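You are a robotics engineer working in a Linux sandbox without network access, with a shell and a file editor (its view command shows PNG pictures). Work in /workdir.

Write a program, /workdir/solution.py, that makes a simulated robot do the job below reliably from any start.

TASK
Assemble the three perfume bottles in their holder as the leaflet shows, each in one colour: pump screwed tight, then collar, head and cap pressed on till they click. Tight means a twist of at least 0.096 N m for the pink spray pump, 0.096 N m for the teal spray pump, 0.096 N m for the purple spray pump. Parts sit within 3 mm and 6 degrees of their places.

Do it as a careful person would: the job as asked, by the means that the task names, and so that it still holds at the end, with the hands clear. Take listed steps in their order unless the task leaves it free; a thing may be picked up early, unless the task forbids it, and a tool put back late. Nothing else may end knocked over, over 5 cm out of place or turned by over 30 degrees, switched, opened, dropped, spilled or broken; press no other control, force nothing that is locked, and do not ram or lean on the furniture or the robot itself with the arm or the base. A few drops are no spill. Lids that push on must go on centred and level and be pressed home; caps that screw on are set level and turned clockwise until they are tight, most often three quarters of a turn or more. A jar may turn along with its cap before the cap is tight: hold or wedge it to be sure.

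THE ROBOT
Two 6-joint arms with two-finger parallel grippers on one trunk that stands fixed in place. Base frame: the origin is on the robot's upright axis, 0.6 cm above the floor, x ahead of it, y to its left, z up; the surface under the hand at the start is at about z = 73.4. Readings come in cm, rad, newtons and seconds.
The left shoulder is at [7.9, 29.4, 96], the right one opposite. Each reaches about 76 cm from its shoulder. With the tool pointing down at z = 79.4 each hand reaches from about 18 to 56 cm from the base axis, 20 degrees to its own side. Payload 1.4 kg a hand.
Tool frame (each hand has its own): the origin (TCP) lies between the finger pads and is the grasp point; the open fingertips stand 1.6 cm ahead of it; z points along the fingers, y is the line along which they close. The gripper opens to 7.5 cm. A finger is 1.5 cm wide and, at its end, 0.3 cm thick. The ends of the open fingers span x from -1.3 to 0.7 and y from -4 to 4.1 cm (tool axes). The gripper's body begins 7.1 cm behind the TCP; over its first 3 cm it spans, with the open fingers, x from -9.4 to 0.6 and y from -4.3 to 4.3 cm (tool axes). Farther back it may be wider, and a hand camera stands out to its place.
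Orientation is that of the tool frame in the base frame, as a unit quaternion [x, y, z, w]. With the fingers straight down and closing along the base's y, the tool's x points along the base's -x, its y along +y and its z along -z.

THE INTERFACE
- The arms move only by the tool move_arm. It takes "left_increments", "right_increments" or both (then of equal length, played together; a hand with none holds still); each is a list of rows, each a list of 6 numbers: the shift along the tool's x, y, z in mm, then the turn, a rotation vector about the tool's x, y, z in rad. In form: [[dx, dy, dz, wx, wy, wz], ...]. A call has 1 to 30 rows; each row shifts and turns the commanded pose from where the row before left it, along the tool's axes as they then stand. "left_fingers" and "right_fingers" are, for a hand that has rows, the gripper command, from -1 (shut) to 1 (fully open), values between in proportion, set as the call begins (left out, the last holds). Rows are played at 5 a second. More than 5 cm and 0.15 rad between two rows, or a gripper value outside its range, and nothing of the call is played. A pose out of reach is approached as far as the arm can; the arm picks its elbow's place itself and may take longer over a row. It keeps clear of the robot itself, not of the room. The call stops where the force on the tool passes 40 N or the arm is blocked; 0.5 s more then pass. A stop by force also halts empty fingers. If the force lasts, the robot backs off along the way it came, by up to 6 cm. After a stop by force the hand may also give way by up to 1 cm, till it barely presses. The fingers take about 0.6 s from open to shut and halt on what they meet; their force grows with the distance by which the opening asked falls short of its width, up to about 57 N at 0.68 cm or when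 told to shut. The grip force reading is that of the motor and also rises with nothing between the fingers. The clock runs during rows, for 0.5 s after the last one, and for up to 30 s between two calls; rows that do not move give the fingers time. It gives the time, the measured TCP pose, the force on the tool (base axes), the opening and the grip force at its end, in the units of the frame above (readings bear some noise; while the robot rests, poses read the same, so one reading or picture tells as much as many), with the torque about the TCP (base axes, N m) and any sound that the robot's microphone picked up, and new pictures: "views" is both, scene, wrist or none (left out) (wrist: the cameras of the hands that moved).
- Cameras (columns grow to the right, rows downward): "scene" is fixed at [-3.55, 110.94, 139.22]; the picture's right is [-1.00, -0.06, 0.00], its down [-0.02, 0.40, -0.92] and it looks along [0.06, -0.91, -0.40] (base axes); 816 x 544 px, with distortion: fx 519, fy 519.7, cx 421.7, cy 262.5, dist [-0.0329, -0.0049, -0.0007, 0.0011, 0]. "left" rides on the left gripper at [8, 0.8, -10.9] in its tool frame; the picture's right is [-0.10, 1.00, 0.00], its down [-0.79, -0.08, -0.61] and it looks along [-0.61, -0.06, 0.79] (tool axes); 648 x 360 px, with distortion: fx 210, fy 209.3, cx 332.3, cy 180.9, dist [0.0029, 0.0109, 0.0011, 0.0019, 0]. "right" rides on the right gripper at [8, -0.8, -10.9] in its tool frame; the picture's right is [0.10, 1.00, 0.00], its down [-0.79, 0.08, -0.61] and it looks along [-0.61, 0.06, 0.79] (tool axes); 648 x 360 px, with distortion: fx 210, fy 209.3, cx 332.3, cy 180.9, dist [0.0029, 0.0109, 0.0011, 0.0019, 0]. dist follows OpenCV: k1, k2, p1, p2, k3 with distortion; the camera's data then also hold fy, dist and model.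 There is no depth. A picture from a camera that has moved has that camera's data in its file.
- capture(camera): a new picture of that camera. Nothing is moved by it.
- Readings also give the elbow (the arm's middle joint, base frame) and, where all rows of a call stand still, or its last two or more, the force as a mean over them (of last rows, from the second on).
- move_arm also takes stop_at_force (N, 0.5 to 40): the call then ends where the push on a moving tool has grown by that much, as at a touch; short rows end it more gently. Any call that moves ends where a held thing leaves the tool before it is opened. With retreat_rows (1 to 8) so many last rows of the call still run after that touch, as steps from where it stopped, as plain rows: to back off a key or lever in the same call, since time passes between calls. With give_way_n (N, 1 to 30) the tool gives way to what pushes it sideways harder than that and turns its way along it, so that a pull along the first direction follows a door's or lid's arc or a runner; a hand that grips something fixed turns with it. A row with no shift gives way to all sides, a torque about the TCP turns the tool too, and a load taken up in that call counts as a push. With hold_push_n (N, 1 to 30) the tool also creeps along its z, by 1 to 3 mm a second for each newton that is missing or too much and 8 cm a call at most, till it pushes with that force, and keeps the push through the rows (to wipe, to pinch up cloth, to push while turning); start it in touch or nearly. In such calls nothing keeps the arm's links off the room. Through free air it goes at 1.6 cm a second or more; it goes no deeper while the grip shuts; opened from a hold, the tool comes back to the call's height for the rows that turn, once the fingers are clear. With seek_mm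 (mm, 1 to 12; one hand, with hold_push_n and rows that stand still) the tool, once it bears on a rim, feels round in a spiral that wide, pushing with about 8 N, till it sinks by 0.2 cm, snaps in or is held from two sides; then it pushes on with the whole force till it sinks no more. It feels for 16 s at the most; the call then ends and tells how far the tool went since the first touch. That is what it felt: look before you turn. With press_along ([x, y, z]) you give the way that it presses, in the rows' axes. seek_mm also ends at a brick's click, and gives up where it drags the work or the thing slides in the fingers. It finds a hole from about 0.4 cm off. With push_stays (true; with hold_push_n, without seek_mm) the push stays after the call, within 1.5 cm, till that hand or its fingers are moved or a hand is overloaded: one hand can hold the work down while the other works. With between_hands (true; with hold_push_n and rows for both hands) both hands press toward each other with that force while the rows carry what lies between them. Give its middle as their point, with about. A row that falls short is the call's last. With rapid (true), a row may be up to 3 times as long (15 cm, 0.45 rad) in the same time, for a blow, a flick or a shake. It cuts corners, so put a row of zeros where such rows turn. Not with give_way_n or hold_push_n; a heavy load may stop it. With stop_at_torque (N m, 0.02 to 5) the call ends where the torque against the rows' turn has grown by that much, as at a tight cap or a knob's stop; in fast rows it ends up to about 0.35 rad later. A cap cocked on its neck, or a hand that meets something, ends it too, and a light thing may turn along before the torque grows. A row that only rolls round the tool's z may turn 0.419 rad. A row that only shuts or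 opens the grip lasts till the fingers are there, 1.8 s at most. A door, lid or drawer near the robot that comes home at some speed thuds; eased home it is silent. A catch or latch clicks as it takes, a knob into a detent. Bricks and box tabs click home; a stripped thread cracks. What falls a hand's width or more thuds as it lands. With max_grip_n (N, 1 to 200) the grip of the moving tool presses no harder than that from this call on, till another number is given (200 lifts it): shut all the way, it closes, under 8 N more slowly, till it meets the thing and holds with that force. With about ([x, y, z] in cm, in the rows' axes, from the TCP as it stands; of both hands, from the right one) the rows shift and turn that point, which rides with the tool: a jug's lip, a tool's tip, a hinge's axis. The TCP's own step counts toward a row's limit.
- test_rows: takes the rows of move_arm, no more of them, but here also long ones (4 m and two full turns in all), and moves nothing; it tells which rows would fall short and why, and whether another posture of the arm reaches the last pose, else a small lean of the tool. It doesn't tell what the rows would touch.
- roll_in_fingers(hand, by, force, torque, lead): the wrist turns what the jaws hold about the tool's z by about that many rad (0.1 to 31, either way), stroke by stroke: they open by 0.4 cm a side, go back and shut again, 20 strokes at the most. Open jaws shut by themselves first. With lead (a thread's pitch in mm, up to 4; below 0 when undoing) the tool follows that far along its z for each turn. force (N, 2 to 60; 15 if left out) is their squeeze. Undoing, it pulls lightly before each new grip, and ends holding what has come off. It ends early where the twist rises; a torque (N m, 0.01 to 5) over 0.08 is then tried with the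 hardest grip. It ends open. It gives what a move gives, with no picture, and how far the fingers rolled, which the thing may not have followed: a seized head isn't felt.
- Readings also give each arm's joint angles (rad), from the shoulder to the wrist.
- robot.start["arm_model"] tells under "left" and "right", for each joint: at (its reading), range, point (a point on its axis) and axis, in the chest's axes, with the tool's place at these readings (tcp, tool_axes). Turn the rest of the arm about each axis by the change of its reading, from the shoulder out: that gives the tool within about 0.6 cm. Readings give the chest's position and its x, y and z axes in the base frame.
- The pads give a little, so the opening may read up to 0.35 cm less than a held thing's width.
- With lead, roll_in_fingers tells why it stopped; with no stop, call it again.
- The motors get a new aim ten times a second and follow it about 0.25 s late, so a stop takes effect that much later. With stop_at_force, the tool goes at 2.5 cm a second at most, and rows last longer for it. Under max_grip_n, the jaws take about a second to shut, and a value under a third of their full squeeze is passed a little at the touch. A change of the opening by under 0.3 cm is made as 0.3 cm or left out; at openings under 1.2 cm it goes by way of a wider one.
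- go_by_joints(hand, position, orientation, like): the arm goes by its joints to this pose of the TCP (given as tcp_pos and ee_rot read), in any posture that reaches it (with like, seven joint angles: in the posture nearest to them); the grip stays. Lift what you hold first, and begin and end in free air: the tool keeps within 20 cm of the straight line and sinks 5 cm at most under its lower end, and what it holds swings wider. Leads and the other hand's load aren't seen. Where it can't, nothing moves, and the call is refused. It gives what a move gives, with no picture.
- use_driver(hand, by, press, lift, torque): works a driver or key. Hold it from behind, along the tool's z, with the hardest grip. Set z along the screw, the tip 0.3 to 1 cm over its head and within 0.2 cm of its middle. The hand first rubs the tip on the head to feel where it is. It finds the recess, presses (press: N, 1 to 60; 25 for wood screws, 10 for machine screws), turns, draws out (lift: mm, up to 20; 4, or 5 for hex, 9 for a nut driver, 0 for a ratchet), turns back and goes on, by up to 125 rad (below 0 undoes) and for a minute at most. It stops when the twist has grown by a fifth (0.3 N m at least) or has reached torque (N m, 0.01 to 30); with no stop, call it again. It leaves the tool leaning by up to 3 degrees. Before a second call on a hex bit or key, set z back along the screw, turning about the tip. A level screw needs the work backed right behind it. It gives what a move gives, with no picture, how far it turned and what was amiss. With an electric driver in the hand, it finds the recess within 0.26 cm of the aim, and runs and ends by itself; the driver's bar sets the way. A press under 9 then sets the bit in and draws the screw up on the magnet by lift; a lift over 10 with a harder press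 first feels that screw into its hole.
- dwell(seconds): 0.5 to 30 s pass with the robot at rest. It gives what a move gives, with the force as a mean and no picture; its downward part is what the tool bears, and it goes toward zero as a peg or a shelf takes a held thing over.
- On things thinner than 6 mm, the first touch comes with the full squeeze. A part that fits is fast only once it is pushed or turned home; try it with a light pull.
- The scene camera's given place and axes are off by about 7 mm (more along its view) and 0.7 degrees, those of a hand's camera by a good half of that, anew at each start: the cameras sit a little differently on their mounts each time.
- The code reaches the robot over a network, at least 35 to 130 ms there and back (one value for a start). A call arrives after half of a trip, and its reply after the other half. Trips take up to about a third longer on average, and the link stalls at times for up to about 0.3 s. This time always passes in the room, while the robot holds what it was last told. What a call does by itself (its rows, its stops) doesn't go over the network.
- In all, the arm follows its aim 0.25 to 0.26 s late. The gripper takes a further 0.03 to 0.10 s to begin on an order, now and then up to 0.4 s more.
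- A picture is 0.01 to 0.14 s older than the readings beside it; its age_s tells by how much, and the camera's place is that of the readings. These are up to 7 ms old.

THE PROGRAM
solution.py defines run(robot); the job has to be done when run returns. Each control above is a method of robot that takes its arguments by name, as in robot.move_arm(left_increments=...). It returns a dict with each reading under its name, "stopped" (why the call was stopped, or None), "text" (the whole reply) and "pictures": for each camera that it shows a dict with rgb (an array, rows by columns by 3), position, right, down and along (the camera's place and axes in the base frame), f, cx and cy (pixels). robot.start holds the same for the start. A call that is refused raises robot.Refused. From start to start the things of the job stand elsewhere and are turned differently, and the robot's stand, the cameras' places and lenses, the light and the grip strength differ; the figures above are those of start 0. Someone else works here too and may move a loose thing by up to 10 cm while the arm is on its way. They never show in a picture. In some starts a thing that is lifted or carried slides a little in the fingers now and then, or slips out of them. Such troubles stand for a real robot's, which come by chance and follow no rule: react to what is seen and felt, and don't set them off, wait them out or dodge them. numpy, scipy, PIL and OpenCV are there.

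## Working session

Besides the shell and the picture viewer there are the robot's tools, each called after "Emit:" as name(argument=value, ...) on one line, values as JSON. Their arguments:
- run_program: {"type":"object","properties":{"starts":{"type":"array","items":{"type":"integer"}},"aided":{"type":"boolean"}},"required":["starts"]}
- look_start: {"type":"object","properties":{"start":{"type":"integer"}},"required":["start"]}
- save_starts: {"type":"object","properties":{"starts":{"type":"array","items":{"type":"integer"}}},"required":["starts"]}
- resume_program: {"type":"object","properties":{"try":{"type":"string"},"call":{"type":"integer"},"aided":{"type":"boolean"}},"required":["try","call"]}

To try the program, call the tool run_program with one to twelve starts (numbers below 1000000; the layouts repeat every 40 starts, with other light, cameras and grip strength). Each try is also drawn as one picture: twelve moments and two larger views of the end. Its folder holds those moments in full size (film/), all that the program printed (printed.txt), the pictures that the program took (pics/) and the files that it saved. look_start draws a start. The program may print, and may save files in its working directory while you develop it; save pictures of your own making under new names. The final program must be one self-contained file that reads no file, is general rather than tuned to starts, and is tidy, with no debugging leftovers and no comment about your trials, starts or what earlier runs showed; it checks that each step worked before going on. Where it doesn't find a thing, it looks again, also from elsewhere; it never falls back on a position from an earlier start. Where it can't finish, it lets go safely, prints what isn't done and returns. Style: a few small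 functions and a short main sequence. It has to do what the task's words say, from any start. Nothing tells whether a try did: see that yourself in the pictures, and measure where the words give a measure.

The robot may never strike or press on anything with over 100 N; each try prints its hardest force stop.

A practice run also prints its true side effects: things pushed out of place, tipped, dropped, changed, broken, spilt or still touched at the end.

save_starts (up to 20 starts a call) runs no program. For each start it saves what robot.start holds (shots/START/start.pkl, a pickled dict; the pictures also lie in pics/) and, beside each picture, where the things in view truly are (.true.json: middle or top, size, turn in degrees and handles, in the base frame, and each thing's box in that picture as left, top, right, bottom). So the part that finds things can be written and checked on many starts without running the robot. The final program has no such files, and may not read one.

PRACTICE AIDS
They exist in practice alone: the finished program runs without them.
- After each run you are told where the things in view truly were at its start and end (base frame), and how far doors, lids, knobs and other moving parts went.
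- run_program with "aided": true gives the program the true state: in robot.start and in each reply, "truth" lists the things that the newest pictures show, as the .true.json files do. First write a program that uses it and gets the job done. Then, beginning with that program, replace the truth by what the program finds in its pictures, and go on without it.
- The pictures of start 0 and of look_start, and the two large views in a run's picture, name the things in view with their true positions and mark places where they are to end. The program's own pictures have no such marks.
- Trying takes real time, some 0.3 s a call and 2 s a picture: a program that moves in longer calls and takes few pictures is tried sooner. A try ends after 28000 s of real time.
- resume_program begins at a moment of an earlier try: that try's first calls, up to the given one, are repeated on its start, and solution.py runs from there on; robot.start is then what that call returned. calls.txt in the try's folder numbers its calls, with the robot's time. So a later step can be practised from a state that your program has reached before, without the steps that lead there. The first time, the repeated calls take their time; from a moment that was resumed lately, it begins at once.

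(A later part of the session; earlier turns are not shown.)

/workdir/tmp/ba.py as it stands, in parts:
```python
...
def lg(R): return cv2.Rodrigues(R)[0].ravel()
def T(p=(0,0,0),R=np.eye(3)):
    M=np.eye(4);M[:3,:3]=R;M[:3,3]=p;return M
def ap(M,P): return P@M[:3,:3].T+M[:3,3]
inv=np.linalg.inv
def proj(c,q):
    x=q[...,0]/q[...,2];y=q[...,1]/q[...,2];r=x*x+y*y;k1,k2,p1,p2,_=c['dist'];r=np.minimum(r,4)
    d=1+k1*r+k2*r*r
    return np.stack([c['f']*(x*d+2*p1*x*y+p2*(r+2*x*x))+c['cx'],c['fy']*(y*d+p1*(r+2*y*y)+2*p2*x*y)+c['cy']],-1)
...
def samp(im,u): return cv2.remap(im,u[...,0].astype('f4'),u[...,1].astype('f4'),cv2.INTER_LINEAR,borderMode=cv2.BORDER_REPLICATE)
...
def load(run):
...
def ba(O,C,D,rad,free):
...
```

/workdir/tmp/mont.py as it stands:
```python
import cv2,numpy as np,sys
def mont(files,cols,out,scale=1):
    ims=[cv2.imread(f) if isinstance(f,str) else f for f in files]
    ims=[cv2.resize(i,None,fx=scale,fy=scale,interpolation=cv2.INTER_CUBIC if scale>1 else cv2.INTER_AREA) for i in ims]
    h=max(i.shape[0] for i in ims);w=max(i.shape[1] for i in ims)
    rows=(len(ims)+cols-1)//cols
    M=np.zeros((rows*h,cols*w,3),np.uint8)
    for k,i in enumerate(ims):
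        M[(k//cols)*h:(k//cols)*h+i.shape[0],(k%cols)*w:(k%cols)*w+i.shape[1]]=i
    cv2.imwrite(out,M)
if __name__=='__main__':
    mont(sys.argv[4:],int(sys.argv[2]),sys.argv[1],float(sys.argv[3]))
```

```bash
cd /workdir; export OMP_NUM_THREADS=1; cat > tmp/fing.py <<'E'
from ba import *
ims=[]
for s in(26,29):
    st,L=pickle.load(open(f'runs/004_start{s}/log.pkl','rb'))
    for h in('left','right'):
        A=np.array([o['pictures'][h]['rgb'] for o in L if o['hand']==h and o['tag']=='cal'][:8]).astype('f4')
        m=A.mean(0)[145:225,255:415,::-1].astype('u1')
        ims.append(m)
mont(ims,2,'tmp/a.png',4)
def tip(g,u0):
    # topmost dark point of the finger near column u0
    W=cv2.resize(g[145:205,u0-22:u0+22],None,fx=8,fy=8,interpolation=cv2.INTER_CUBIC)
    n,lab,stt,_=cv2.connectedComponentsWithStats((W<.5).astype('u1'))
    k=np.bincount(lab[-1][lab[-1]>0]).argmax();v,u=np.nonzero(lab==k);t=v<v.min()+24
    return np.array([(u[t].mean()+.5)/8-.5+u0-22,(v.min()+.5)/8-.5+145])
from scipy.spatial.transform import Rotation as Rot
for h,us in(('left',(280,395)),('right',(272,388))):
    P=[]
    for s in range(40):
        d=pickle.load(open(f'shots/{s}/start.pkl','rb'));c=d['pictures'][h];f=c['rgb'].astype('f4');ref=f[305:345,230:400].mean((0,1));f=f/ref
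        g=cv2.GaussianBlur(np.maximum((f.max(2)-f.min(2))*1.3,f.max(2)-1.2),(0,0),.6)
        try:P.append([tip(g,u) for u in us])
        except Exception: pass
    P=np.array(P);m=np.median(P,0);print(h,m,np.median(abs(P-m),0)*1.48,np.median(abs((P[:,1]-P[:,0])-(m[1]-m[0])),0)*1.48)
    Rt=Rot.from_quat(d[h+'_ee_rot']).as_matrix();X=T(Rt.T@(c['position']-d[h+'_tcp_pos']),Rt.T@np.array([c['right'],c['down'],c['along']]).T)
    for u in m:
        r=X[:3,:3]@np.r_[(u-[c['cx'],c['cy']])/[c['f'],c['fy']],1];print(X[:3,3]+r*(1.6-X[2,3])/r[2])
print({(p['f'],p['fy'],p['cx'],p['cy'],tuple(p['dist'])) for s in range(40) for k,p in pickle.load(open(f'shots/{s}/start.pkl','rb'))['pictures'].items() if k!='scene'})
S=np.array([[*d['left_tcp_pos'],*d['right_tcp_pos'],*d['left_ee_rot']] for d in (pickle.load(open(f'shots/{s}/start.pkl','rb')) for s in range(40))]);print(S.min(0),S.max(0))
E
python3 tmp/fing.py
```

```text
left [[275.61  161.25 ]
 [391.277 151.062]] [[4.777 4.532]
 [4.381 4.44 ]] [5.088 1.018]
[ 0.516 -3.857  1.6  ]
[0.544 4.183 1.6  ]
right [[274.157 150.562]
 [389.923 160.812]] [[2.925 4.625]
 [2.703 3.422]] [4.053 1.11 ]
[ 0.537 -3.951  1.6  ]
[0.502 4.038 1.6  ]
{(210.0, 209.3, 332.3, 180.9, (np.float64(0.0029), np.float64(0.0109), np.float64(0.0011), np.float64(0.0019), np.float64(0.0)))}
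[ 25.44    0.58   95.07   25.82  -44.26   95.02   -0.002   1.     -0.006  -0.011] [ 35.24   44.94  102.14   36.79   -0.5   102.41    0.004   1.      0.01    0.005]
```

View /workdir/tmp/a.png

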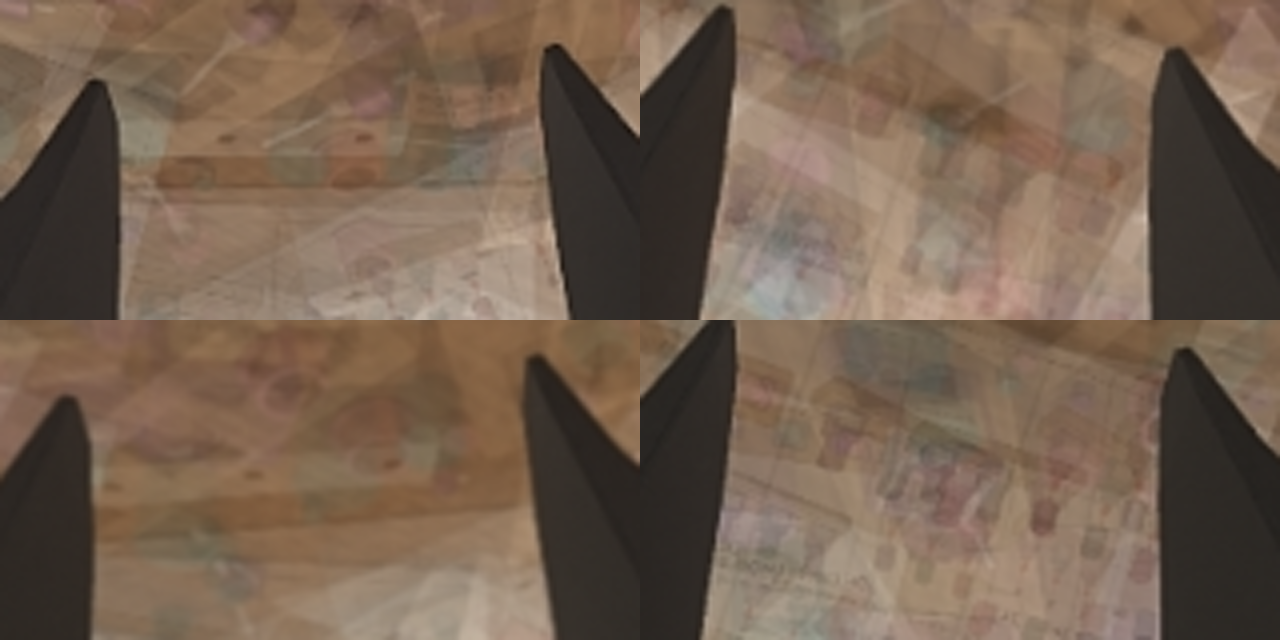

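```bash
cd /workdir; export OMP_NUM_THREADS=1; cat > tmp/dims.py <<'E'
from ba import *
st,O,C,z,D=pickle.load(open('runs/004_start29/ba.pkl','rb'))
TT={t['name']:t for c in C for t in c['o']['truth']}
print(z,O[-1]['T'][:3,3],np.degrees(lg(O[-1]['T'][:3,:3])),[t for n,t in TT.items() if not any(k in n for k in('spray','bottle c','perfume bottle ','gift')) and not n.endswith('bottle')])
def ortho(P,best=None,nrm=None):
    A=[];W=[]
    for c in C:
        q=ap(inv(c['T']),P);u=proj(c,q);ok=(u[...,0]>0)&(u[...,0]<647)&(u[...,1]>0)&(u[...,1]<359)&(q[...,2]>1)&(samp(c['grip'],u)<.1)
        im=samp(c['f4'],u);im[~ok]=np.nan
        d=c['T'][:3,3]-P.mean((0,1));W.append(ok.mean()**4*(d[2]/np.linalg.norm(d))**4/np.linalg.norm(d));A.append(im.astype('f2'))
    return np.nan_to_num(np.nanmedian([A[k] for k in np.argsort(W)[::-1][:best]],0)).astype('u1')[...,::-1].copy()
ims=[]
for col in('pink','teal','purple'):
    t=TT[col+' spray pump'];best=None
    for a in np.radians(t['yaw']+np.arange(0,360,2)):
        d=np.array([np.cos(a),np.sin(a),0]);P=np.r_[t['centre'][:2],z+1.05]+np.arange(-3.2,0,.2)[None,:,None]*d
        s=ortho(P,3).min(2).mean()
        if best is None or s>best[0]:best=(s,d)
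    d=best[1];U,V=np.meshgrid(np.arange(-4,4,.01),np.arange(-1.3,1.3,.01))
    im=ortho(np.r_[t['centre'][:2],z+1.05]+U[...,None]*d+V[...,None]*np.cross([0,0,1],d),2)
    im[::5,::50]=(0,255,0);ims.append(im)
mont(ims,1,'tmp/p.png')
ims=[]
X,Y=np.meshgrid(np.arange(14,-16,-.05),np.arange(-14,-25,-.05),indexing='ij')
for h in(5,5.5,6,6.5):
    im=ortho(ap(O[-1]['T'],np.stack([X,Y,0*X+h],-1)),14);im[::20,::20]=(0,0,255);ims.append(im)
mont(ims,4,'tmp/s.png');mont(['tmp/p.png','tmp/s.png'],2,'tmp/a.png')
E
python3 tmp/dims.py 2>&1 | grep -v -i "warn\|nanmedian"
```

```text
73.875 [41.458 -2.945 73.875] [ 0.     0.    -7.589] [{'name': 'perfume bottles leaflet', 'centre': [67.9, -10.7, 87.2], 'size': [42.0, 19.3, 26.5], 'yaw': -100.0, 'tilt': 0, 'foot_top_z': [73.9, 100.4]}, {'name': 'pink blusher', 'centre': [26.4, -67.5, 74.3], 'size': [3.4, 4.6, 0.8], 'yaw': -97.0, 'tilt': 0, 'foot_top_z': [73.9, 74.7]}]
```

View /workdir/tmp/a.png

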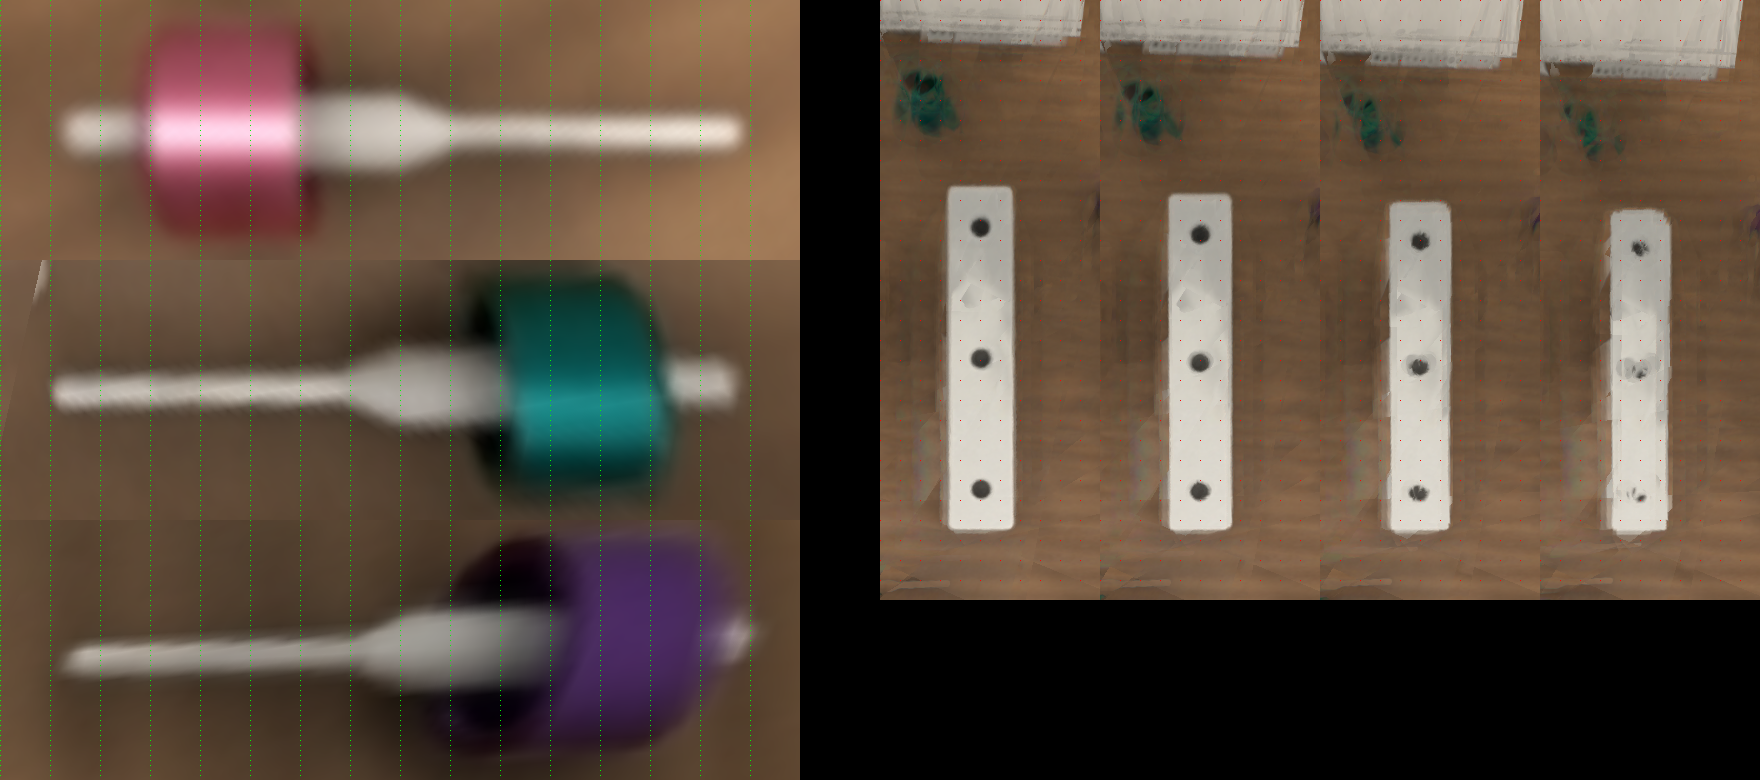

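```bash
cd /workdir; mkdir -p src; cat > src/a_geom.py <<'E'
"""Assemble three perfume bottles in their holder: bottle, pump, collar, head and cap.

Lengths are in cm. The world frame is the base frame shifted so that the table top is z = 0.
A Kalman filter fits the outlines of all things to the hand cameras' pictures and, with them,
the errors of both arms. Grasps and paths are planned against that model of the room.
"""
import itertools

import cv2
import numpy as np
from scipy.spatial.transform import Rotation

# ---------------------------------------------------------------- geometry

X, Y, Z = np.eye(3)
DOWN = np.diag([-1.0, 1.0, -1.0])
norm = np.linalg.norm
inv = np.linalg.inv


def rot(vector):
    return cv2.Rodrigues(np.asarray(vector, float))[0]


def rotvec(matrix):
    return Rotation.from_matrix(matrix).as_rotvec()


def pose(position=(0, 0, 0), axes=np.eye(3)):
    result = np.eye(4)
    result[:3, :3], result[:3, 3] = axes, position
    return result


def apply(frame, points):
    return points @ frame[:3, :3].T + frame[:3, 3]


def local(frame, points):
    return (points - frame[:3, 3]) @ frame[:3, :3]


def shifted(frames, shift):
    return pose(shift) @ frames


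def nudge(frame, twist):
    """Shift a frame and turn it about its own origin, both in the outer axes."""
    return pose(frame[:3, 3] + twist[:3], rot(twist[3:]) @ frame[:3, :3])


def gap(start, end):
    """The twist that nudges start to end."""
    return np.r_[end[:3, 3] - start[:3, 3], rotvec(end[:3, :3] @ start[:3, :3].T)]


def lever(offset):
    """Matrix that carries a twist over to a point at the given offset."""
    result = np.eye(6)
    result[:3, 3:] = np.cross(np.eye(3), offset).T
    return result


def unit(vectors):
    return vectors / (norm(vectors, axis=-1, keepdims=True) + 1e-12)


def heading(vector):
    return np.arctan2(vector[1], vector[0])


def wrap(angle):
    return (angle + np.pi) % (2 * np.pi) - np.pi


def tool_axes(yaw, tilt=0.0):
    """Tool axes with level jaws: fingers down, leaned forward by tilt, then turned by yaw."""
    return rot(Z * yaw) @ rot(-Y * tilt) @ DOWN


def box_distance(points, half):
    excess = np.abs(points) - half
    return norm(np.maximum(excess, 0), axis=-1) + np.minimum(excess.max(-1), 0)


# ---------------------------------------------------------------- kinematics

SHOULDERS = {"left": np.array([6.0, 30.0, 96.0]), "right": np.array([6.0, -30.0, 96.0])}
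LINKS = np.array([[0, 0, 0], [2.0, 0, 0], [0, 0, 26.4], [24.5, 0, 6.0], [7.4, 0, 0], [0, 0, 0]])
JOINT_AXES = np.array([Z, Y, Y, Y, Z, X])
TOOL = pose([16.63, 0, -4.4], rot(Y * np.pi / 2))
LOWEST = np.array([-2.5, -1.53, -1.25, -1.535, -1.535, -2.059])
HIGHEST = np.array([2.5, 2.05, 1.48, 1.535, 1.535, 2.059])


def link_frames(joints):
    """The frames of the six joints and of the tool, from the shoulder."""
    frames = [np.eye(4)]
    for link, axis, angle in zip(LINKS, JOINT_AXES, joints):
        frames.append(frames[-1] @ pose(link, rot(axis * angle)))
    return np.array(frames[1:] + [frames[-1] @ TOOL])


def joint_twists(joints):
    """The tool's twist for a unit turn of each joint, as columns."""
    frames = link_frames(joints)
    axes = np.einsum("nij,nj->ni", frames[:6, :3, :3], JOINT_AXES)
    return np.c_[np.cross(axes, frames[6, :3, 3] - frames[:6, :3, 3]), axes].T


def weight_torques(joints):
    """Rough torques (N m) that the arm's own weight puts on its joints."""
    frames = link_frames(joints)
    centres = np.vstack([frames[2:5, :3, 3], apply(frames[6], np.array([-4.4, 0, -9.0]))])
    weights = np.outer([1.0, 0.8, 0.5, 0.7], -0.098 * Z)
    return np.array([np.cross(centres - frame[:3, 3], weights)[max(j - 1, 0) if j < 5 else 3:].sum(0)
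                     @ frame[:3, :3] @ JOINT_AXES[j] for j, frame in enumerate(frames[:6])])


def solve_joints(tools):
    """Joint angles for tool poses given from the shoulder, and their room to the limits."""
    side, along = tools[..., :3, 0], tools[..., :3, 2]
    wrist = tools[..., :3, 3] - TOOL[0, 3] * along + TOOL[2, 3] * side
    swing = np.arctan2(wrist[..., 1], wrist[..., 0])
    out = np.stack([np.cos(swing), np.sin(swing), 0 * swing], -1)
    across = np.cross(Z, out)
    pitch = np.arctan2(-along[..., 2], (along * out).sum(-1))
    veer = np.arcsin(np.clip((along * across).sum(-1), -1, 1))
    hinge = np.sin(pitch)[..., None] * out + np.cos(pitch)[..., None] * Z
    roll = np.arctan2((tools[..., :3, 1] * hinge).sum(-1), -(side * hinge).sum(-1))
    reach = (wrist * out).sum(-1) - LINKS[1, 0] - LINKS[4, 0] * np.cos(pitch)
    rise = wrist[..., 2] + LINKS[4, 0] * np.sin(pitch)
    upper, fore = norm(LINKS[2]), norm(LINKS[3])
    bend = np.arccos(np.clip((reach ** 2 + rise ** 2 - upper ** 2 - fore ** 2) / (2 * upper * fore), -1, 1))
    shoulder = np.arctan2(reach, rise) - np.arctan2(fore * np.sin(bend), upper + fore * np.cos(bend))
    elbow = bend - np.arctan2(LINKS[3, 0], LINKS[3, 2])
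    joints = np.stack([swing, shoulder, elbow, pitch - shoulder - elbow, veer, roll], -1)
    return joints, np.minimum(joints - LOWEST, HIGHEST - joints).min(-1)

E
cat src/a_geom.py > solution.py; cat >> solution.py <<'E'
import pickle
np.set_printoptions(precision=2,suppress=True,linewidth=170)
LOG=[]
class A:
    def __init__(s,robot,h):
        s.r=robot;s.h=h;s.read(robot.start);s.cmd=s.T.copy();s.S=pose(SHOULDERS[h])
    def read(s,o):
        s.o=o;s.T=pose(o[s.h+'_tcp_pos'],Rotation.from_quat(o[s.h+'_ee_rot']).as_matrix())
    def ik(s,T): return solve_joints(inv(s.S)@T)[0]
    def fk(s,q): return s.S@link_frames(q)[-1]
    def rows(s,Ts):
        r=[];c=s.cmd
        for T in Ts:
            d=inv(c)@T;r.append([float(x) for x in np.r_[d[:3,3]*10,rotvec(d[:3,:3])]]);c=T
        return r
    def play(s,Ts,tag='',**k):
        o=s.r.move_arm(**{s.h+'_increments':s.rows(Ts)},**k);s.cmd=Ts[-1];s.read(o)
        LOG.append(dict(o,cmd=s.cmd,T=s.T,tag=tag));return o
    def line(s,T,step=3):
        g=gap(s.cmd,T);n=int(max(1,np.ceil(norm(g[:3])/step),np.ceil(norm(g[3:])/.12)))
        return [nudge(s.cmd,g*(i+1)/n) for i in range(n)]
def run(robot):
    L=A(robot,'left');R=A(robot,'right')
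    print(R.ik(R.T),robot.start['right_joint angles'],gap(R.fk(R.ik(R.T)),R.T))
    L.play(L.line(pose([25,40,98],DOWN)))
    rng=np.random.default_rng(0)
    E={}
    amp=np.array([.012,.012,.012,.02,.02,.02])
    for i in range(8):
      T0=pose([rng.uniform(30,42),rng.uniform(-20,0),rng.uniform(85,87)],tool_axes(rng.uniform(0,1.2),rng.uniform(0,.5)))
      R.play(R.line(T0))
      for m in('iter','d1','d2','d3','d4'):
        T=nudge(T0,rng.normal(size=6)*[.4,.4,.4,.02,.02,.02]);q=R.ik(T)
        if m=='iter':
            R.play([T])
            for k in range(6):
                E.setdefault(f'iter{k}',[]).append(gap(T,R.T));R.play([nudge(R.cmd,gap(R.T,T))],'iter')
        else:
            n,a,rep={'d1':(12,1,1),'d2':(12,.5,1),'d3':(10,.6,2),'d4':(24,1,1)}[m]
            for rr in range(2):
                R.play([R.fk(q+amp*a*(-1)**k*(1-k/n)) for k in range(n+1) for _ in range(rep)],m)
                E.setdefault(m+str(rr),[]).append(gap(T,R.T));q=q+R.ik(T)-R.ik(R.T)
    for m,e in E.items(): print(m,np.mean(e,0)*[10,10,10,57,57,57],np.sqrt(np.mean(np.square(e),0))*[10,10,10,57,57,57])
    R.play(R.line(pose([32,-10,90],DOWN)))
    for yaw,y in((0,-10),(0,-30),(0,-45),(1.57,-5),(2.4,-5)):
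      for z in(75,80,86):
        Ts=[pose([32,y,z],tool_axes(yaw/2)),pose([32,y,z],tool_axes(yaw))]+[pose([31-k,y,z],tool_axes(yaw)) for k in range(20)]
        o=robot.test_rows(right_increments=R.rows(Ts));LOG.append(dict(o,tag='test',at=(yaw,y,z)))
    pickle.dump(LOG,open('log.pkl','wb'))
E
```

```text
(no output)
```

Emit:
run_program(starts=[29])

```text
start 29: the program ran to its end; ended at 342 s after 145 calls; force stops 0; side effects: none; picture: runs/005_start29/film.png
truly, at the start (base frame, cm): pink perfume bottle middle [37.2, 23.6, 77.0], turned -147.0 degrees; teal perfume bottle middle [35.6, 10.9, 77.0], turned 154.0 degrees; purple perfume bottle middle [28.0, 1.6, 77.0], turned -26.0 degrees; pink spray pump middle [26.2, 10.0, 74.9], turned -77.0 degrees; pink bottle collar middle [32.0, -5.9, 74.7], turned -90.0 degrees; pink spray head middle [45.2, 16.0, 74.5], turned 44.0 degrees; pink bottle cap middle [30.1, 20.3, 75.7], turned -65.0 degrees; teal spray pump middle [24.1, -14.3, 74.9], turned -180.0 degrees; teal bottle collar middle [52.2, -20.7, 74.7], turned 134.0 degrees; teal spray head middle [51.5, -4.4, 74.5], turned 172.0 degrees; teal bottle cap middle [50.3, 5.9, 75.7], turned -170.0 degrees; purple spray pump middle [43.2, -30.8, 74.9], turned -10.0 degrees; purple bottle collar middle [52.6, -13.1, 74.7], turned -166.0 degrees; purple spray head middle [42.7, 19.9, 74.5], turned -71.0 degrees; purple bottle cap middle [34.7, 3.7, 75.7], turned 65.0 degrees; pink gift box lid flap middle [44.2, 41.5, 74.0], turned to 0.0 degrees (shut 90.0, open 0.0)
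truly, at the end (base frame, cm): pink perfume bottle middle [37.2, 23.6, 77.0], turned -147.0 degrees; teal perfume bottle middle [35.6, 10.9, 77.0], turned 154.0 degrees; purple perfume bottle middle [28.0, 1.6, 77.0], turned -26.0 degrees; pink spray pump middle [26.2, 10.0, 74.9], turned -77.0 degrees; pink bottle collar middle [32.0, -5.9, 74.7], turned -90.0 degrees; pink spray head middle [45.2, 16.0, 74.5], turned 44.0 degrees; pink bottle cap middle [30.1, 20.3, 75.7], turned -65.0 degrees; teal spray pump middle [24.1, -14.3, 74.9], turned -180.0 degrees; teal bottle collar middle [52.2, -20.7, 74.7], turned 134.0 degrees; teal spray head middle [51.5, -4.4, 74.5], turned 172.0 degrees; teal bottle cap middle [50.3, 5.9, 75.7], turned -170.0 degrees; purple spray pump middle [43.2, -30.8, 74.9], turned -10.0 degrees; purple bottle collar middle [52.6, -13.1, 74.7], turned -166.0 degrees; purple spray head middle [42.7, 19.9, 74.5], turned -71.0 degrees; purple bottle cap middle [34.7, 3.7, 75.7], turned 65.0 degrees; pink gift box right lid wing middle [35.6, 50.8, 74.0], turned to 0.0 degrees (shut 90.0, open 0.0)
truly, parts that move: pink gift box lid flap turns from 90 (shut) to 0 (open) degrees: 0 at the start, 0 to 0 on the way, 0 at the end; pink gift box right lid wing turns from 90 (shut) to 0 (open) degrees: 0 at the start, 0 to 0 on the way, 0 at the end
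[-0.46  0.09  0.25  1.22 -0.02 -0.46] [-0.463, 0.093, 0.0, 1.817, 1.223, 1.587, -0.459] [-0.  0.  0.  0.  0.  0.]
iter0 [-0.66 -0.63 -0.63 -0.    0.13  0.13] [1.03 1.12 1.44 0.35 0.28 0.15]
iter1 [-0.08  0.19  0.42 -0.09 -0.05  0.07] [1.08 0.66 0.89 0.23 0.18 0.15]
iter2 [-0.39 -0.02 -0.03 -0.06 -0.1  -0.03] [0.82 0.65 1.06 0.19 0.18 0.18]
iter3 [-0.01  0.06 -0.13 -0.01 -0.01 -0.05] [0.49 0.58 0.69 0.17 0.23 0.08]
iter4 [ 0.05  0.37 -0.05  0.02 -0.03 -0.05] [0.63 0.73 1.19 0.15 0.18 0.16]
iter5 [-0.05 -0.11 -0.08  0.04  0.02 -0.06] [0.78 0.72 1.1  0.14 0.17 0.15]
d10 [-1.29 -0.35 -0.26 -0.1  -0.04 -0.03] [1.5  0.67 0.8  0.15 0.15 0.14]
d11 [ 0.25 -0.01  0.38  0.04 -0.01  0.  ] [0.71 0.92 1.08 0.13 0.11 0.14]
d20 [-1.35 -0.77 -0.36 -0.04  0.02 -0.09] [1.43 0.82 0.67 0.11 0.16 0.12]
d21 [ 0.09  0.34  0.14 -0.04 -0.    0.09] [0.55 0.59 0.55 0.14 0.15 0.14]
d30 [-1.19 -0.15 -0.16 -0.03 -0.02  0.01] [1.43 0.55 0.56 0.1  0.1  0.15]
d31 [-0.54 -0.13 -0.16 -0.03  0.13  0.03] [0.67 0.38 0.78 0.13 0.16 0.12]
d40 [-1.13 -0.02 -0.16 -0.11 -0.02  0.01] [1.35 0.78 0.6  0.13 0.1  0.08]
d41 [ 0.01 -0.39 -0.33 -0.03  0.03  0.01] [0.55 0.69 0.62 0.1  0.1  0.11]
```

```bash
cd /workdir; python3 - <<'E'
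import sys,pickle;sys.path.insert(0,'src')
from a_geom import *
np.set_printoptions(precision=3,suppress=True,linewidth=170)
L=pickle.load(open('runs/005_start29/log.pkl','rb'))
for o in L:
    if o['tag']=='test':print(o['at'],o['text'][:230].replace('\n',' | '))
print(L[-1].keys())
S=inv(pose(SHOULDERS['right']));D=[];Tq=[];N=[]
for o in L[2:]:
    if o['tag']=='test':continue
    q=solve_joints(S@o['T'])[0];qc=solve_joints(S@o['cmd'])[0]
    D.append(qc-q);Tq.append(joint_twists(q).T@np.r_[np.array(o['right_ft_force'])/100,o['right_moment']])
    N.append(q-(np.array(o['right_joint angles'])[[0,1,3,4,5,6]]-[0,0,np.pi/2,0,np.pi/2,0])*[1,1,1,1,-1,1])
print(np.mean(N,0),np.std(N,0))
for d,t in list(zip(D,Tq))[:16]:print(np.round(d*1000,1),np.round(t,2))
print([np.polyfit(np.array(D)[:,j],np.array(Tq)[:,j],1) for j in range(6)])
E
```

```text
(0, -10, 75) right hand would fall short: row 9, 10, 11, 12, 13, 14, 15, 16, 17, 18, 19, 20, 21, 22 (row 9: the arm would meet the robot's body; short by 0.6 cm and 0.0 rad; no clear posture reaches the last pose from here)
(0, -10, 80) right hand would fall short: row 17, 18, 19, 20, 21, 22 (row 17: the arm would meet the robot's body; short by 0.4 cm and 0.0 rad; no clear posture reaches the last pose from here)
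(0, -10, 86) right hand would fall short: row 17, 18, 19, 20, 21, 22 (row 17: the arm would meet the robot's body; short by 0.4 cm and 0.0 rad; no clear posture reaches the last pose from here)
(0, -30, 75) right hand would fall short: row 9, 10, 11, 12, 13, 14, 15, 16, 17, 18, 19, 20, 21, 22 (row 9: the arm would meet the robot's body; short by 0.6 cm and 0.0 rad; no clear posture reaches the last pose from here)
(0, -30, 80) right hand would fall short: row 13, 14, 15, 16, 17, 18, 19, 20, 21, 22 (row 13: the arm would meet the robot's body; short by 1.0 cm and 0.0 rad; no clear posture reaches the last pose from here)
(0, -30, 86) right hand would fall short: row 12, 13, 14, 15, 16, 17, 18, 19, 20, 21, 22 (row 12: the arm would meet the robot's body; short by 0.8 cm and 0.0 rad; no clear posture reaches the last pose from here)
(0, -45, 75) right hand would fall short: row 17, 18, 19, 20, 21, 22 (row 17: the arm would meet the robot's body; short by 0.4 cm and 0.0 rad; no clear posture reaches the last pose from here)
(0, -45, 80) right hand would fall short: row 17, 18, 19, 20, 21, 22 (row 17: the arm would meet the robot's body; short by 0.4 cm and 0.0 rad; no clear posture reaches the last pose from here)
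(0, -45, 86) right hand would fall short: row 17, 18, 19, 20, 21, 22 (row 17: the arm would meet the robot's body; short by 0.4 cm and 0.0 rad; no clear posture reaches the last pose from here; it does with the tool turned by [0.524, 0.0, 0.0]
(1.57, -5, 75) right hand would fall short: row 12, 13, 14, 15, 16, 17, 18, 19, 20, 21, 22 (row 12: the arm would meet the robot's body; short by 0.9 cm and 0.0 rad; no clear posture reaches the last pose from here)
(1.57, -5, 80) right hand would fall short: row 12, 13, 14, 15, 16, 17, 18, 19, 20, 21, 22 (row 12: the arm would meet the robot's body; short by 0.9 cm and 0.0 rad; no clear posture reaches the last pose from here)
(1.57, -5, 86) right hand would fall short: row 14, 15, 16, 17, 18, 19, 20, 21, 22 (row 14: the arm would meet the robot's body; short by 0.9 cm and 0.0 rad; no clear posture reaches the last pose from here)
(2.4, -5, 75) right hand would fall short: row 7, 8, 9, 10, 11, 12, 13, 14, 15, 16, 17, 18, 19, 20, 21, 22 (row 7: the arm would meet the robot's body; short by 0.6 cm and 0.0 rad; no clear posture reaches the last pose from here)
(2.4, -5, 80) right hand would fall short: row 7, 8, 9, 10, 11, 12, 13, 14, 15, 16, 17, 18, 19, 20, 21, 22 (row 7: the arm would meet the robot's body; short by 0.6 cm and 0.0 rad; no clear posture reaches the last pose from here)
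(2.4, -5, 86) right hand would fall short: row 14, 15, 16, 17, 18, 19, 20, 21, 22 (row 14: the arm would meet the robot's body; short by 0.7 cm and 0.0 rad; no clear posture reaches the last pose from here)
dict_keys(['stopped', 'text', 'right hand would fall short', 'pictures', 'tag', 'at'])
[ 0. -0. -0. -0. -0.  0.] [0.001 0.001 0.001 0.001 0.001 0.001]
[ 0.7  0.8 -0.1 -5.8 -4.3  3.3] [-0.24  0.76  0.83  0.24 -0.06 -0.08]
[-0.1  1.2  6.4 -5.6 -5.4  2.9] [ 0.03 -0.48 -1.52 -0.92  0.09  0.13]
[-2.2  2.3 -6.4  2.1  1.  -4.6] [-0.57  0.65  1.54  0.88 -0.21 -0.2 ]
[-5.6  2.9 -3.8  0.9  5.7 -9. ] [-0.24  0.27  0.1  -0.09 -0.05  0.01]
[-4.3  4.  -3.4  1.6  4.6 -3.7] [ 0.13  0.36  0.74  0.36  0.06 -0.03]
[-2.6  5.1 -2.6  2.   3.4  2. ] [0.22 0.05 0.07 0.01 0.07 0.01]
[-1.2  4.7 -1.  -3.7  2.2  2.5] [-0.18  0.17  0.72  0.48 -0.11 -0.11]
[-0.4 -0.3 -1.6  0.5  3.   0.2] [-0.17  0.2   0.24  0.07 -0.07  0.02]
[-3.5  0.2 -0.5 -0.4  6.1 -2.1] [-0.12  0.34  0.54  0.26 -0.01 -0.02]
[ 1.1  1.9 -2.6 -0.5  0.3  0.2] [ 0.38 -0.11 -0.16 -0.08  0.21  0.07]
[ 0.3 -0.2 -0.  -2.5  1.2 -1.5] [ 0.01  0.03  0.24  0.14  0.02 -0.03]
[-0.4  0.1 -1.2  0.9 -3.8  3.5] [ 0.07  0.39  0.32  0.05 -0.   -0.03]
[-2.2 -1.7 -1.3 -0.9 -0.7  0.3] [-0.08 -0.35 -0.65 -0.35 -0.01  0.03]
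[-5.2 -0.7  3.7 -1.8  4.4 -2.5] [ 0.14 -0.46 -1.12 -0.64  0.06  0.05]
[-1.3 -0.6 -1.6  2.6  2.7 -1.3] [-0.08  0.19  0.11 -0.02 -0.05  0.01]
[  0.9  12.3 -13.1  11.2   5.9  -1.9] [-0.43  0.36  0.05 -0.18 -0.19  0.  ]
[array([-9.338, -0.011]), array([-3.429,  0.007]), array([-24.006,  -0.208]), array([ 1.189, -0.069]), array([ 1.114, -0.001]), array([-2.435, -0.005])]
```

```bash
cd /workdir; export OMP_NUM_THREADS=1; cat > tmp/fing2.py <<'E'
from ba import *
from scipy.spatial.transform import Rotation as Rot
def tips(rgb):
    f=rgb/rgb[305:345,230:400].mean((0,1))
    g=cv2.resize(f[110:290,130:540,0],None,fx=4,fy=4,interpolation=cv2.INTER_CUBIC)
    th=(np.median(f[215:235,250:262,0])+np.median(f[120:150,300:360,0]))/2
    return g<th
for s in(26,29):
    st,L=pickle.load(open(f'runs/004_start{s}/log.pkl','rb'))
    for h in('left','right'):
        Os=[o for o in L if o['hand']==h and o['tag']=='cal']
        m=tips(np.mean([o['pictures'][h]['rgb'] for o in Os],0).astype('f4'));c=Os[0]['pictures'][h]
        P=[]
        for a,b in((0,820),(820,1640)):
            v,u=np.nonzero(m[:,a:b]);t=v<v.min()+8;P.append([(u[t].mean()+a+.5)/4-.5+130,(v.min()+.5)/4-.5+110])
        R=Rot.from_quat(Os[0][h+'_ee_rot']).as_matrix().T@np.array([c['right'],c['down'],c['along']]).T
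        ray=lambda u:R@np.r_[(np.array(u)-[c['cx'],c['cy']])/[c['f'],c['fy']],1]
        r=[ray(u) for u in P];r=[x/x[2] for x in r];k=7.9/np.linalg.norm(r[1]-r[0]);p=np.array([.5,0,1.6])-k*(r[0]+r[1])/2
        print(s,h,p,r[1]-r[0],lg(R))
        if s==29:
          for v in range(int(max(P[0][1],P[1][1]))+4,275,14):
            row=m[(v-110)*4];e=np.nonzero(np.diff(row.astype(int)))[0]/4+130
            if len(e)==4:
                out=[]
                for u,ax,val in zip(e,(0,1,1,0),(.6,-3.75,3.75,.6)):
                    d=ray([u,v]);out.append(p+d*(val-p[ax])/d[ax])
                print(v,*[np.round(x,1) for x in out])
        W=[]
        for o in L:
            if o['hand']==h and o['tag']=='fing' and o[h+'_gripper_width']>1:
                w=o[h+'_gripper_width'];f=o['pictures'][h]['rgb'][...,0].astype('f4');ys=[]
                for sg in(-1,1):
                    y=np.arange(-.5,.25,.01);pr=samp(f,proj(c,(np.c_[0*y-.6,sg*(w/2+y),0*y+.3]-p)@R)[None])[0];ys.append(y[np.argmin(np.convolve(np.gradient(pr),np.ones(9),'same'))])
                W.append((w,*np.round(ys,2)))
        print(np.array(W).T)
E
python3 tmp/fing2.py
```

```text
26 left [  8.147   0.571 -10.682] [-0.003  0.643  0.   ] [-0.494 -0.547  1.599]
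[[ 1.91  3.71  5.62  7.49]
 [-0.06 -0.09 -0.22 -0.31]
 [ 0.16  0.24 -0.17 -0.19]]
26 right [  7.767  -0.801 -11.17 ] [-0.007  0.619  0.   ] [-0.538 -0.483  1.417]
[[ 1.91  3.71  5.62  7.49]
 [ 0.   -0.03 -0.11 -0.13]
 [-0.12 -0.16 -0.2  -0.24]]
29 left [  7.829   0.979 -10.424] [0.    0.657 0.   ] [-0.494 -0.549  1.603]
167 [ 0.6 -4.   1. ] [ 0.3 -3.7  1.5] [-0.4  3.8  1.3] [ 0.6  4.3 -0.2]
181 [ 0.6 -4.3 -0.5] [-0.7 -3.7  1.2] [-1.1  3.8  0.7] [ 0.6  4.6 -1.6]
195 [ 0.6 -4.6 -1.7] [-1.4 -3.7  0.5] [-1.7  3.8 -0.1] [ 0.6  5.1 -2.8]
209 [ 0.6 -5.  -2.7] [-2.1 -3.7 -0.2] [-2.1  3.8 -1. ] [ 0.6  5.5 -3.8]
223 [ 0.6 -5.4 -3.6] [-2.5 -3.7 -1.1] [-2.5  3.8 -1.7] [ 0.6  5.9 -4.6]
237 [ 0.6 -5.7 -4.4] [-3.1 -3.7 -1.8] [-2.9  3.8 -2.5] [ 0.6  6.1 -5.3]
251 [ 0.6 -6.  -5.2] [-3.5 -3.7 -2.6] [-3.3  3.8 -3.2] [ 0.6  6.1 -5.9]
265 [ 0.6 -6.2 -5.8] [-4.  -3.7 -3.2] [-3.6  3.8 -3.9] [ 0.6  6.1 -6.5]
[[ 1.91  3.7   5.59  7.5 ]
 [-0.05 -0.13 -0.2  -0.21]
 [ 0.1  -0.41 -0.04 -0.14]]
29 right [  7.366  -0.741 -11.122] [0.002 0.621 0.   ] [-0.532 -0.486  1.419]
155 [ 0.6 -4.2 -0.3] [-0.5 -3.8  1.6] [0.3 3.7 1.5] [0.6 4.1 1. ]
169 [ 0.6 -4.6 -1.8] [-1.2 -3.8  0.9] [-0.7  3.7  1.2] [ 0.6  4.4 -0.6]
183 [ 0.6 -5.1 -3.1] [-1.9 -3.8  0.2] [-1.4  3.7  0.4] [ 0.6  4.7 -1.9]
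197 [ 0.6 -5.5 -4.2] [-2.4 -3.8 -0.7] [-2.   3.7 -0.4] [ 0.6  5.2 -3.1]
211 [ 0.6 -5.9 -5.1] [-2.9 -3.8 -1.5] [-2.5  3.7 -1.2] [ 0.6  5.6 -4. ]
225 [ 0.6 -5.9 -5.8] [-3.4 -3.8 -2.2] [-3.1  3.7 -1.9] [ 0.6  5.9 -4.9]
239 [ 0.6 -5.9 -6.5] [-3.8 -3.8 -3. ] [-3.6  3.7 -2.7] [ 0.6  6.2 -5.6]
267 [ 0.6 -5.5 -7.5] [ 47.3  -3.8 -34.2] [-4.5  3.7 -4.1] [ 0.6  3.6 -7. ]
[[ 1.91  3.8   5.59  7.5 ]
 [-0.06 -0.06 -0.11 -0.15]
 [-0.4  -0.14 -0.37 -0.24]]
```

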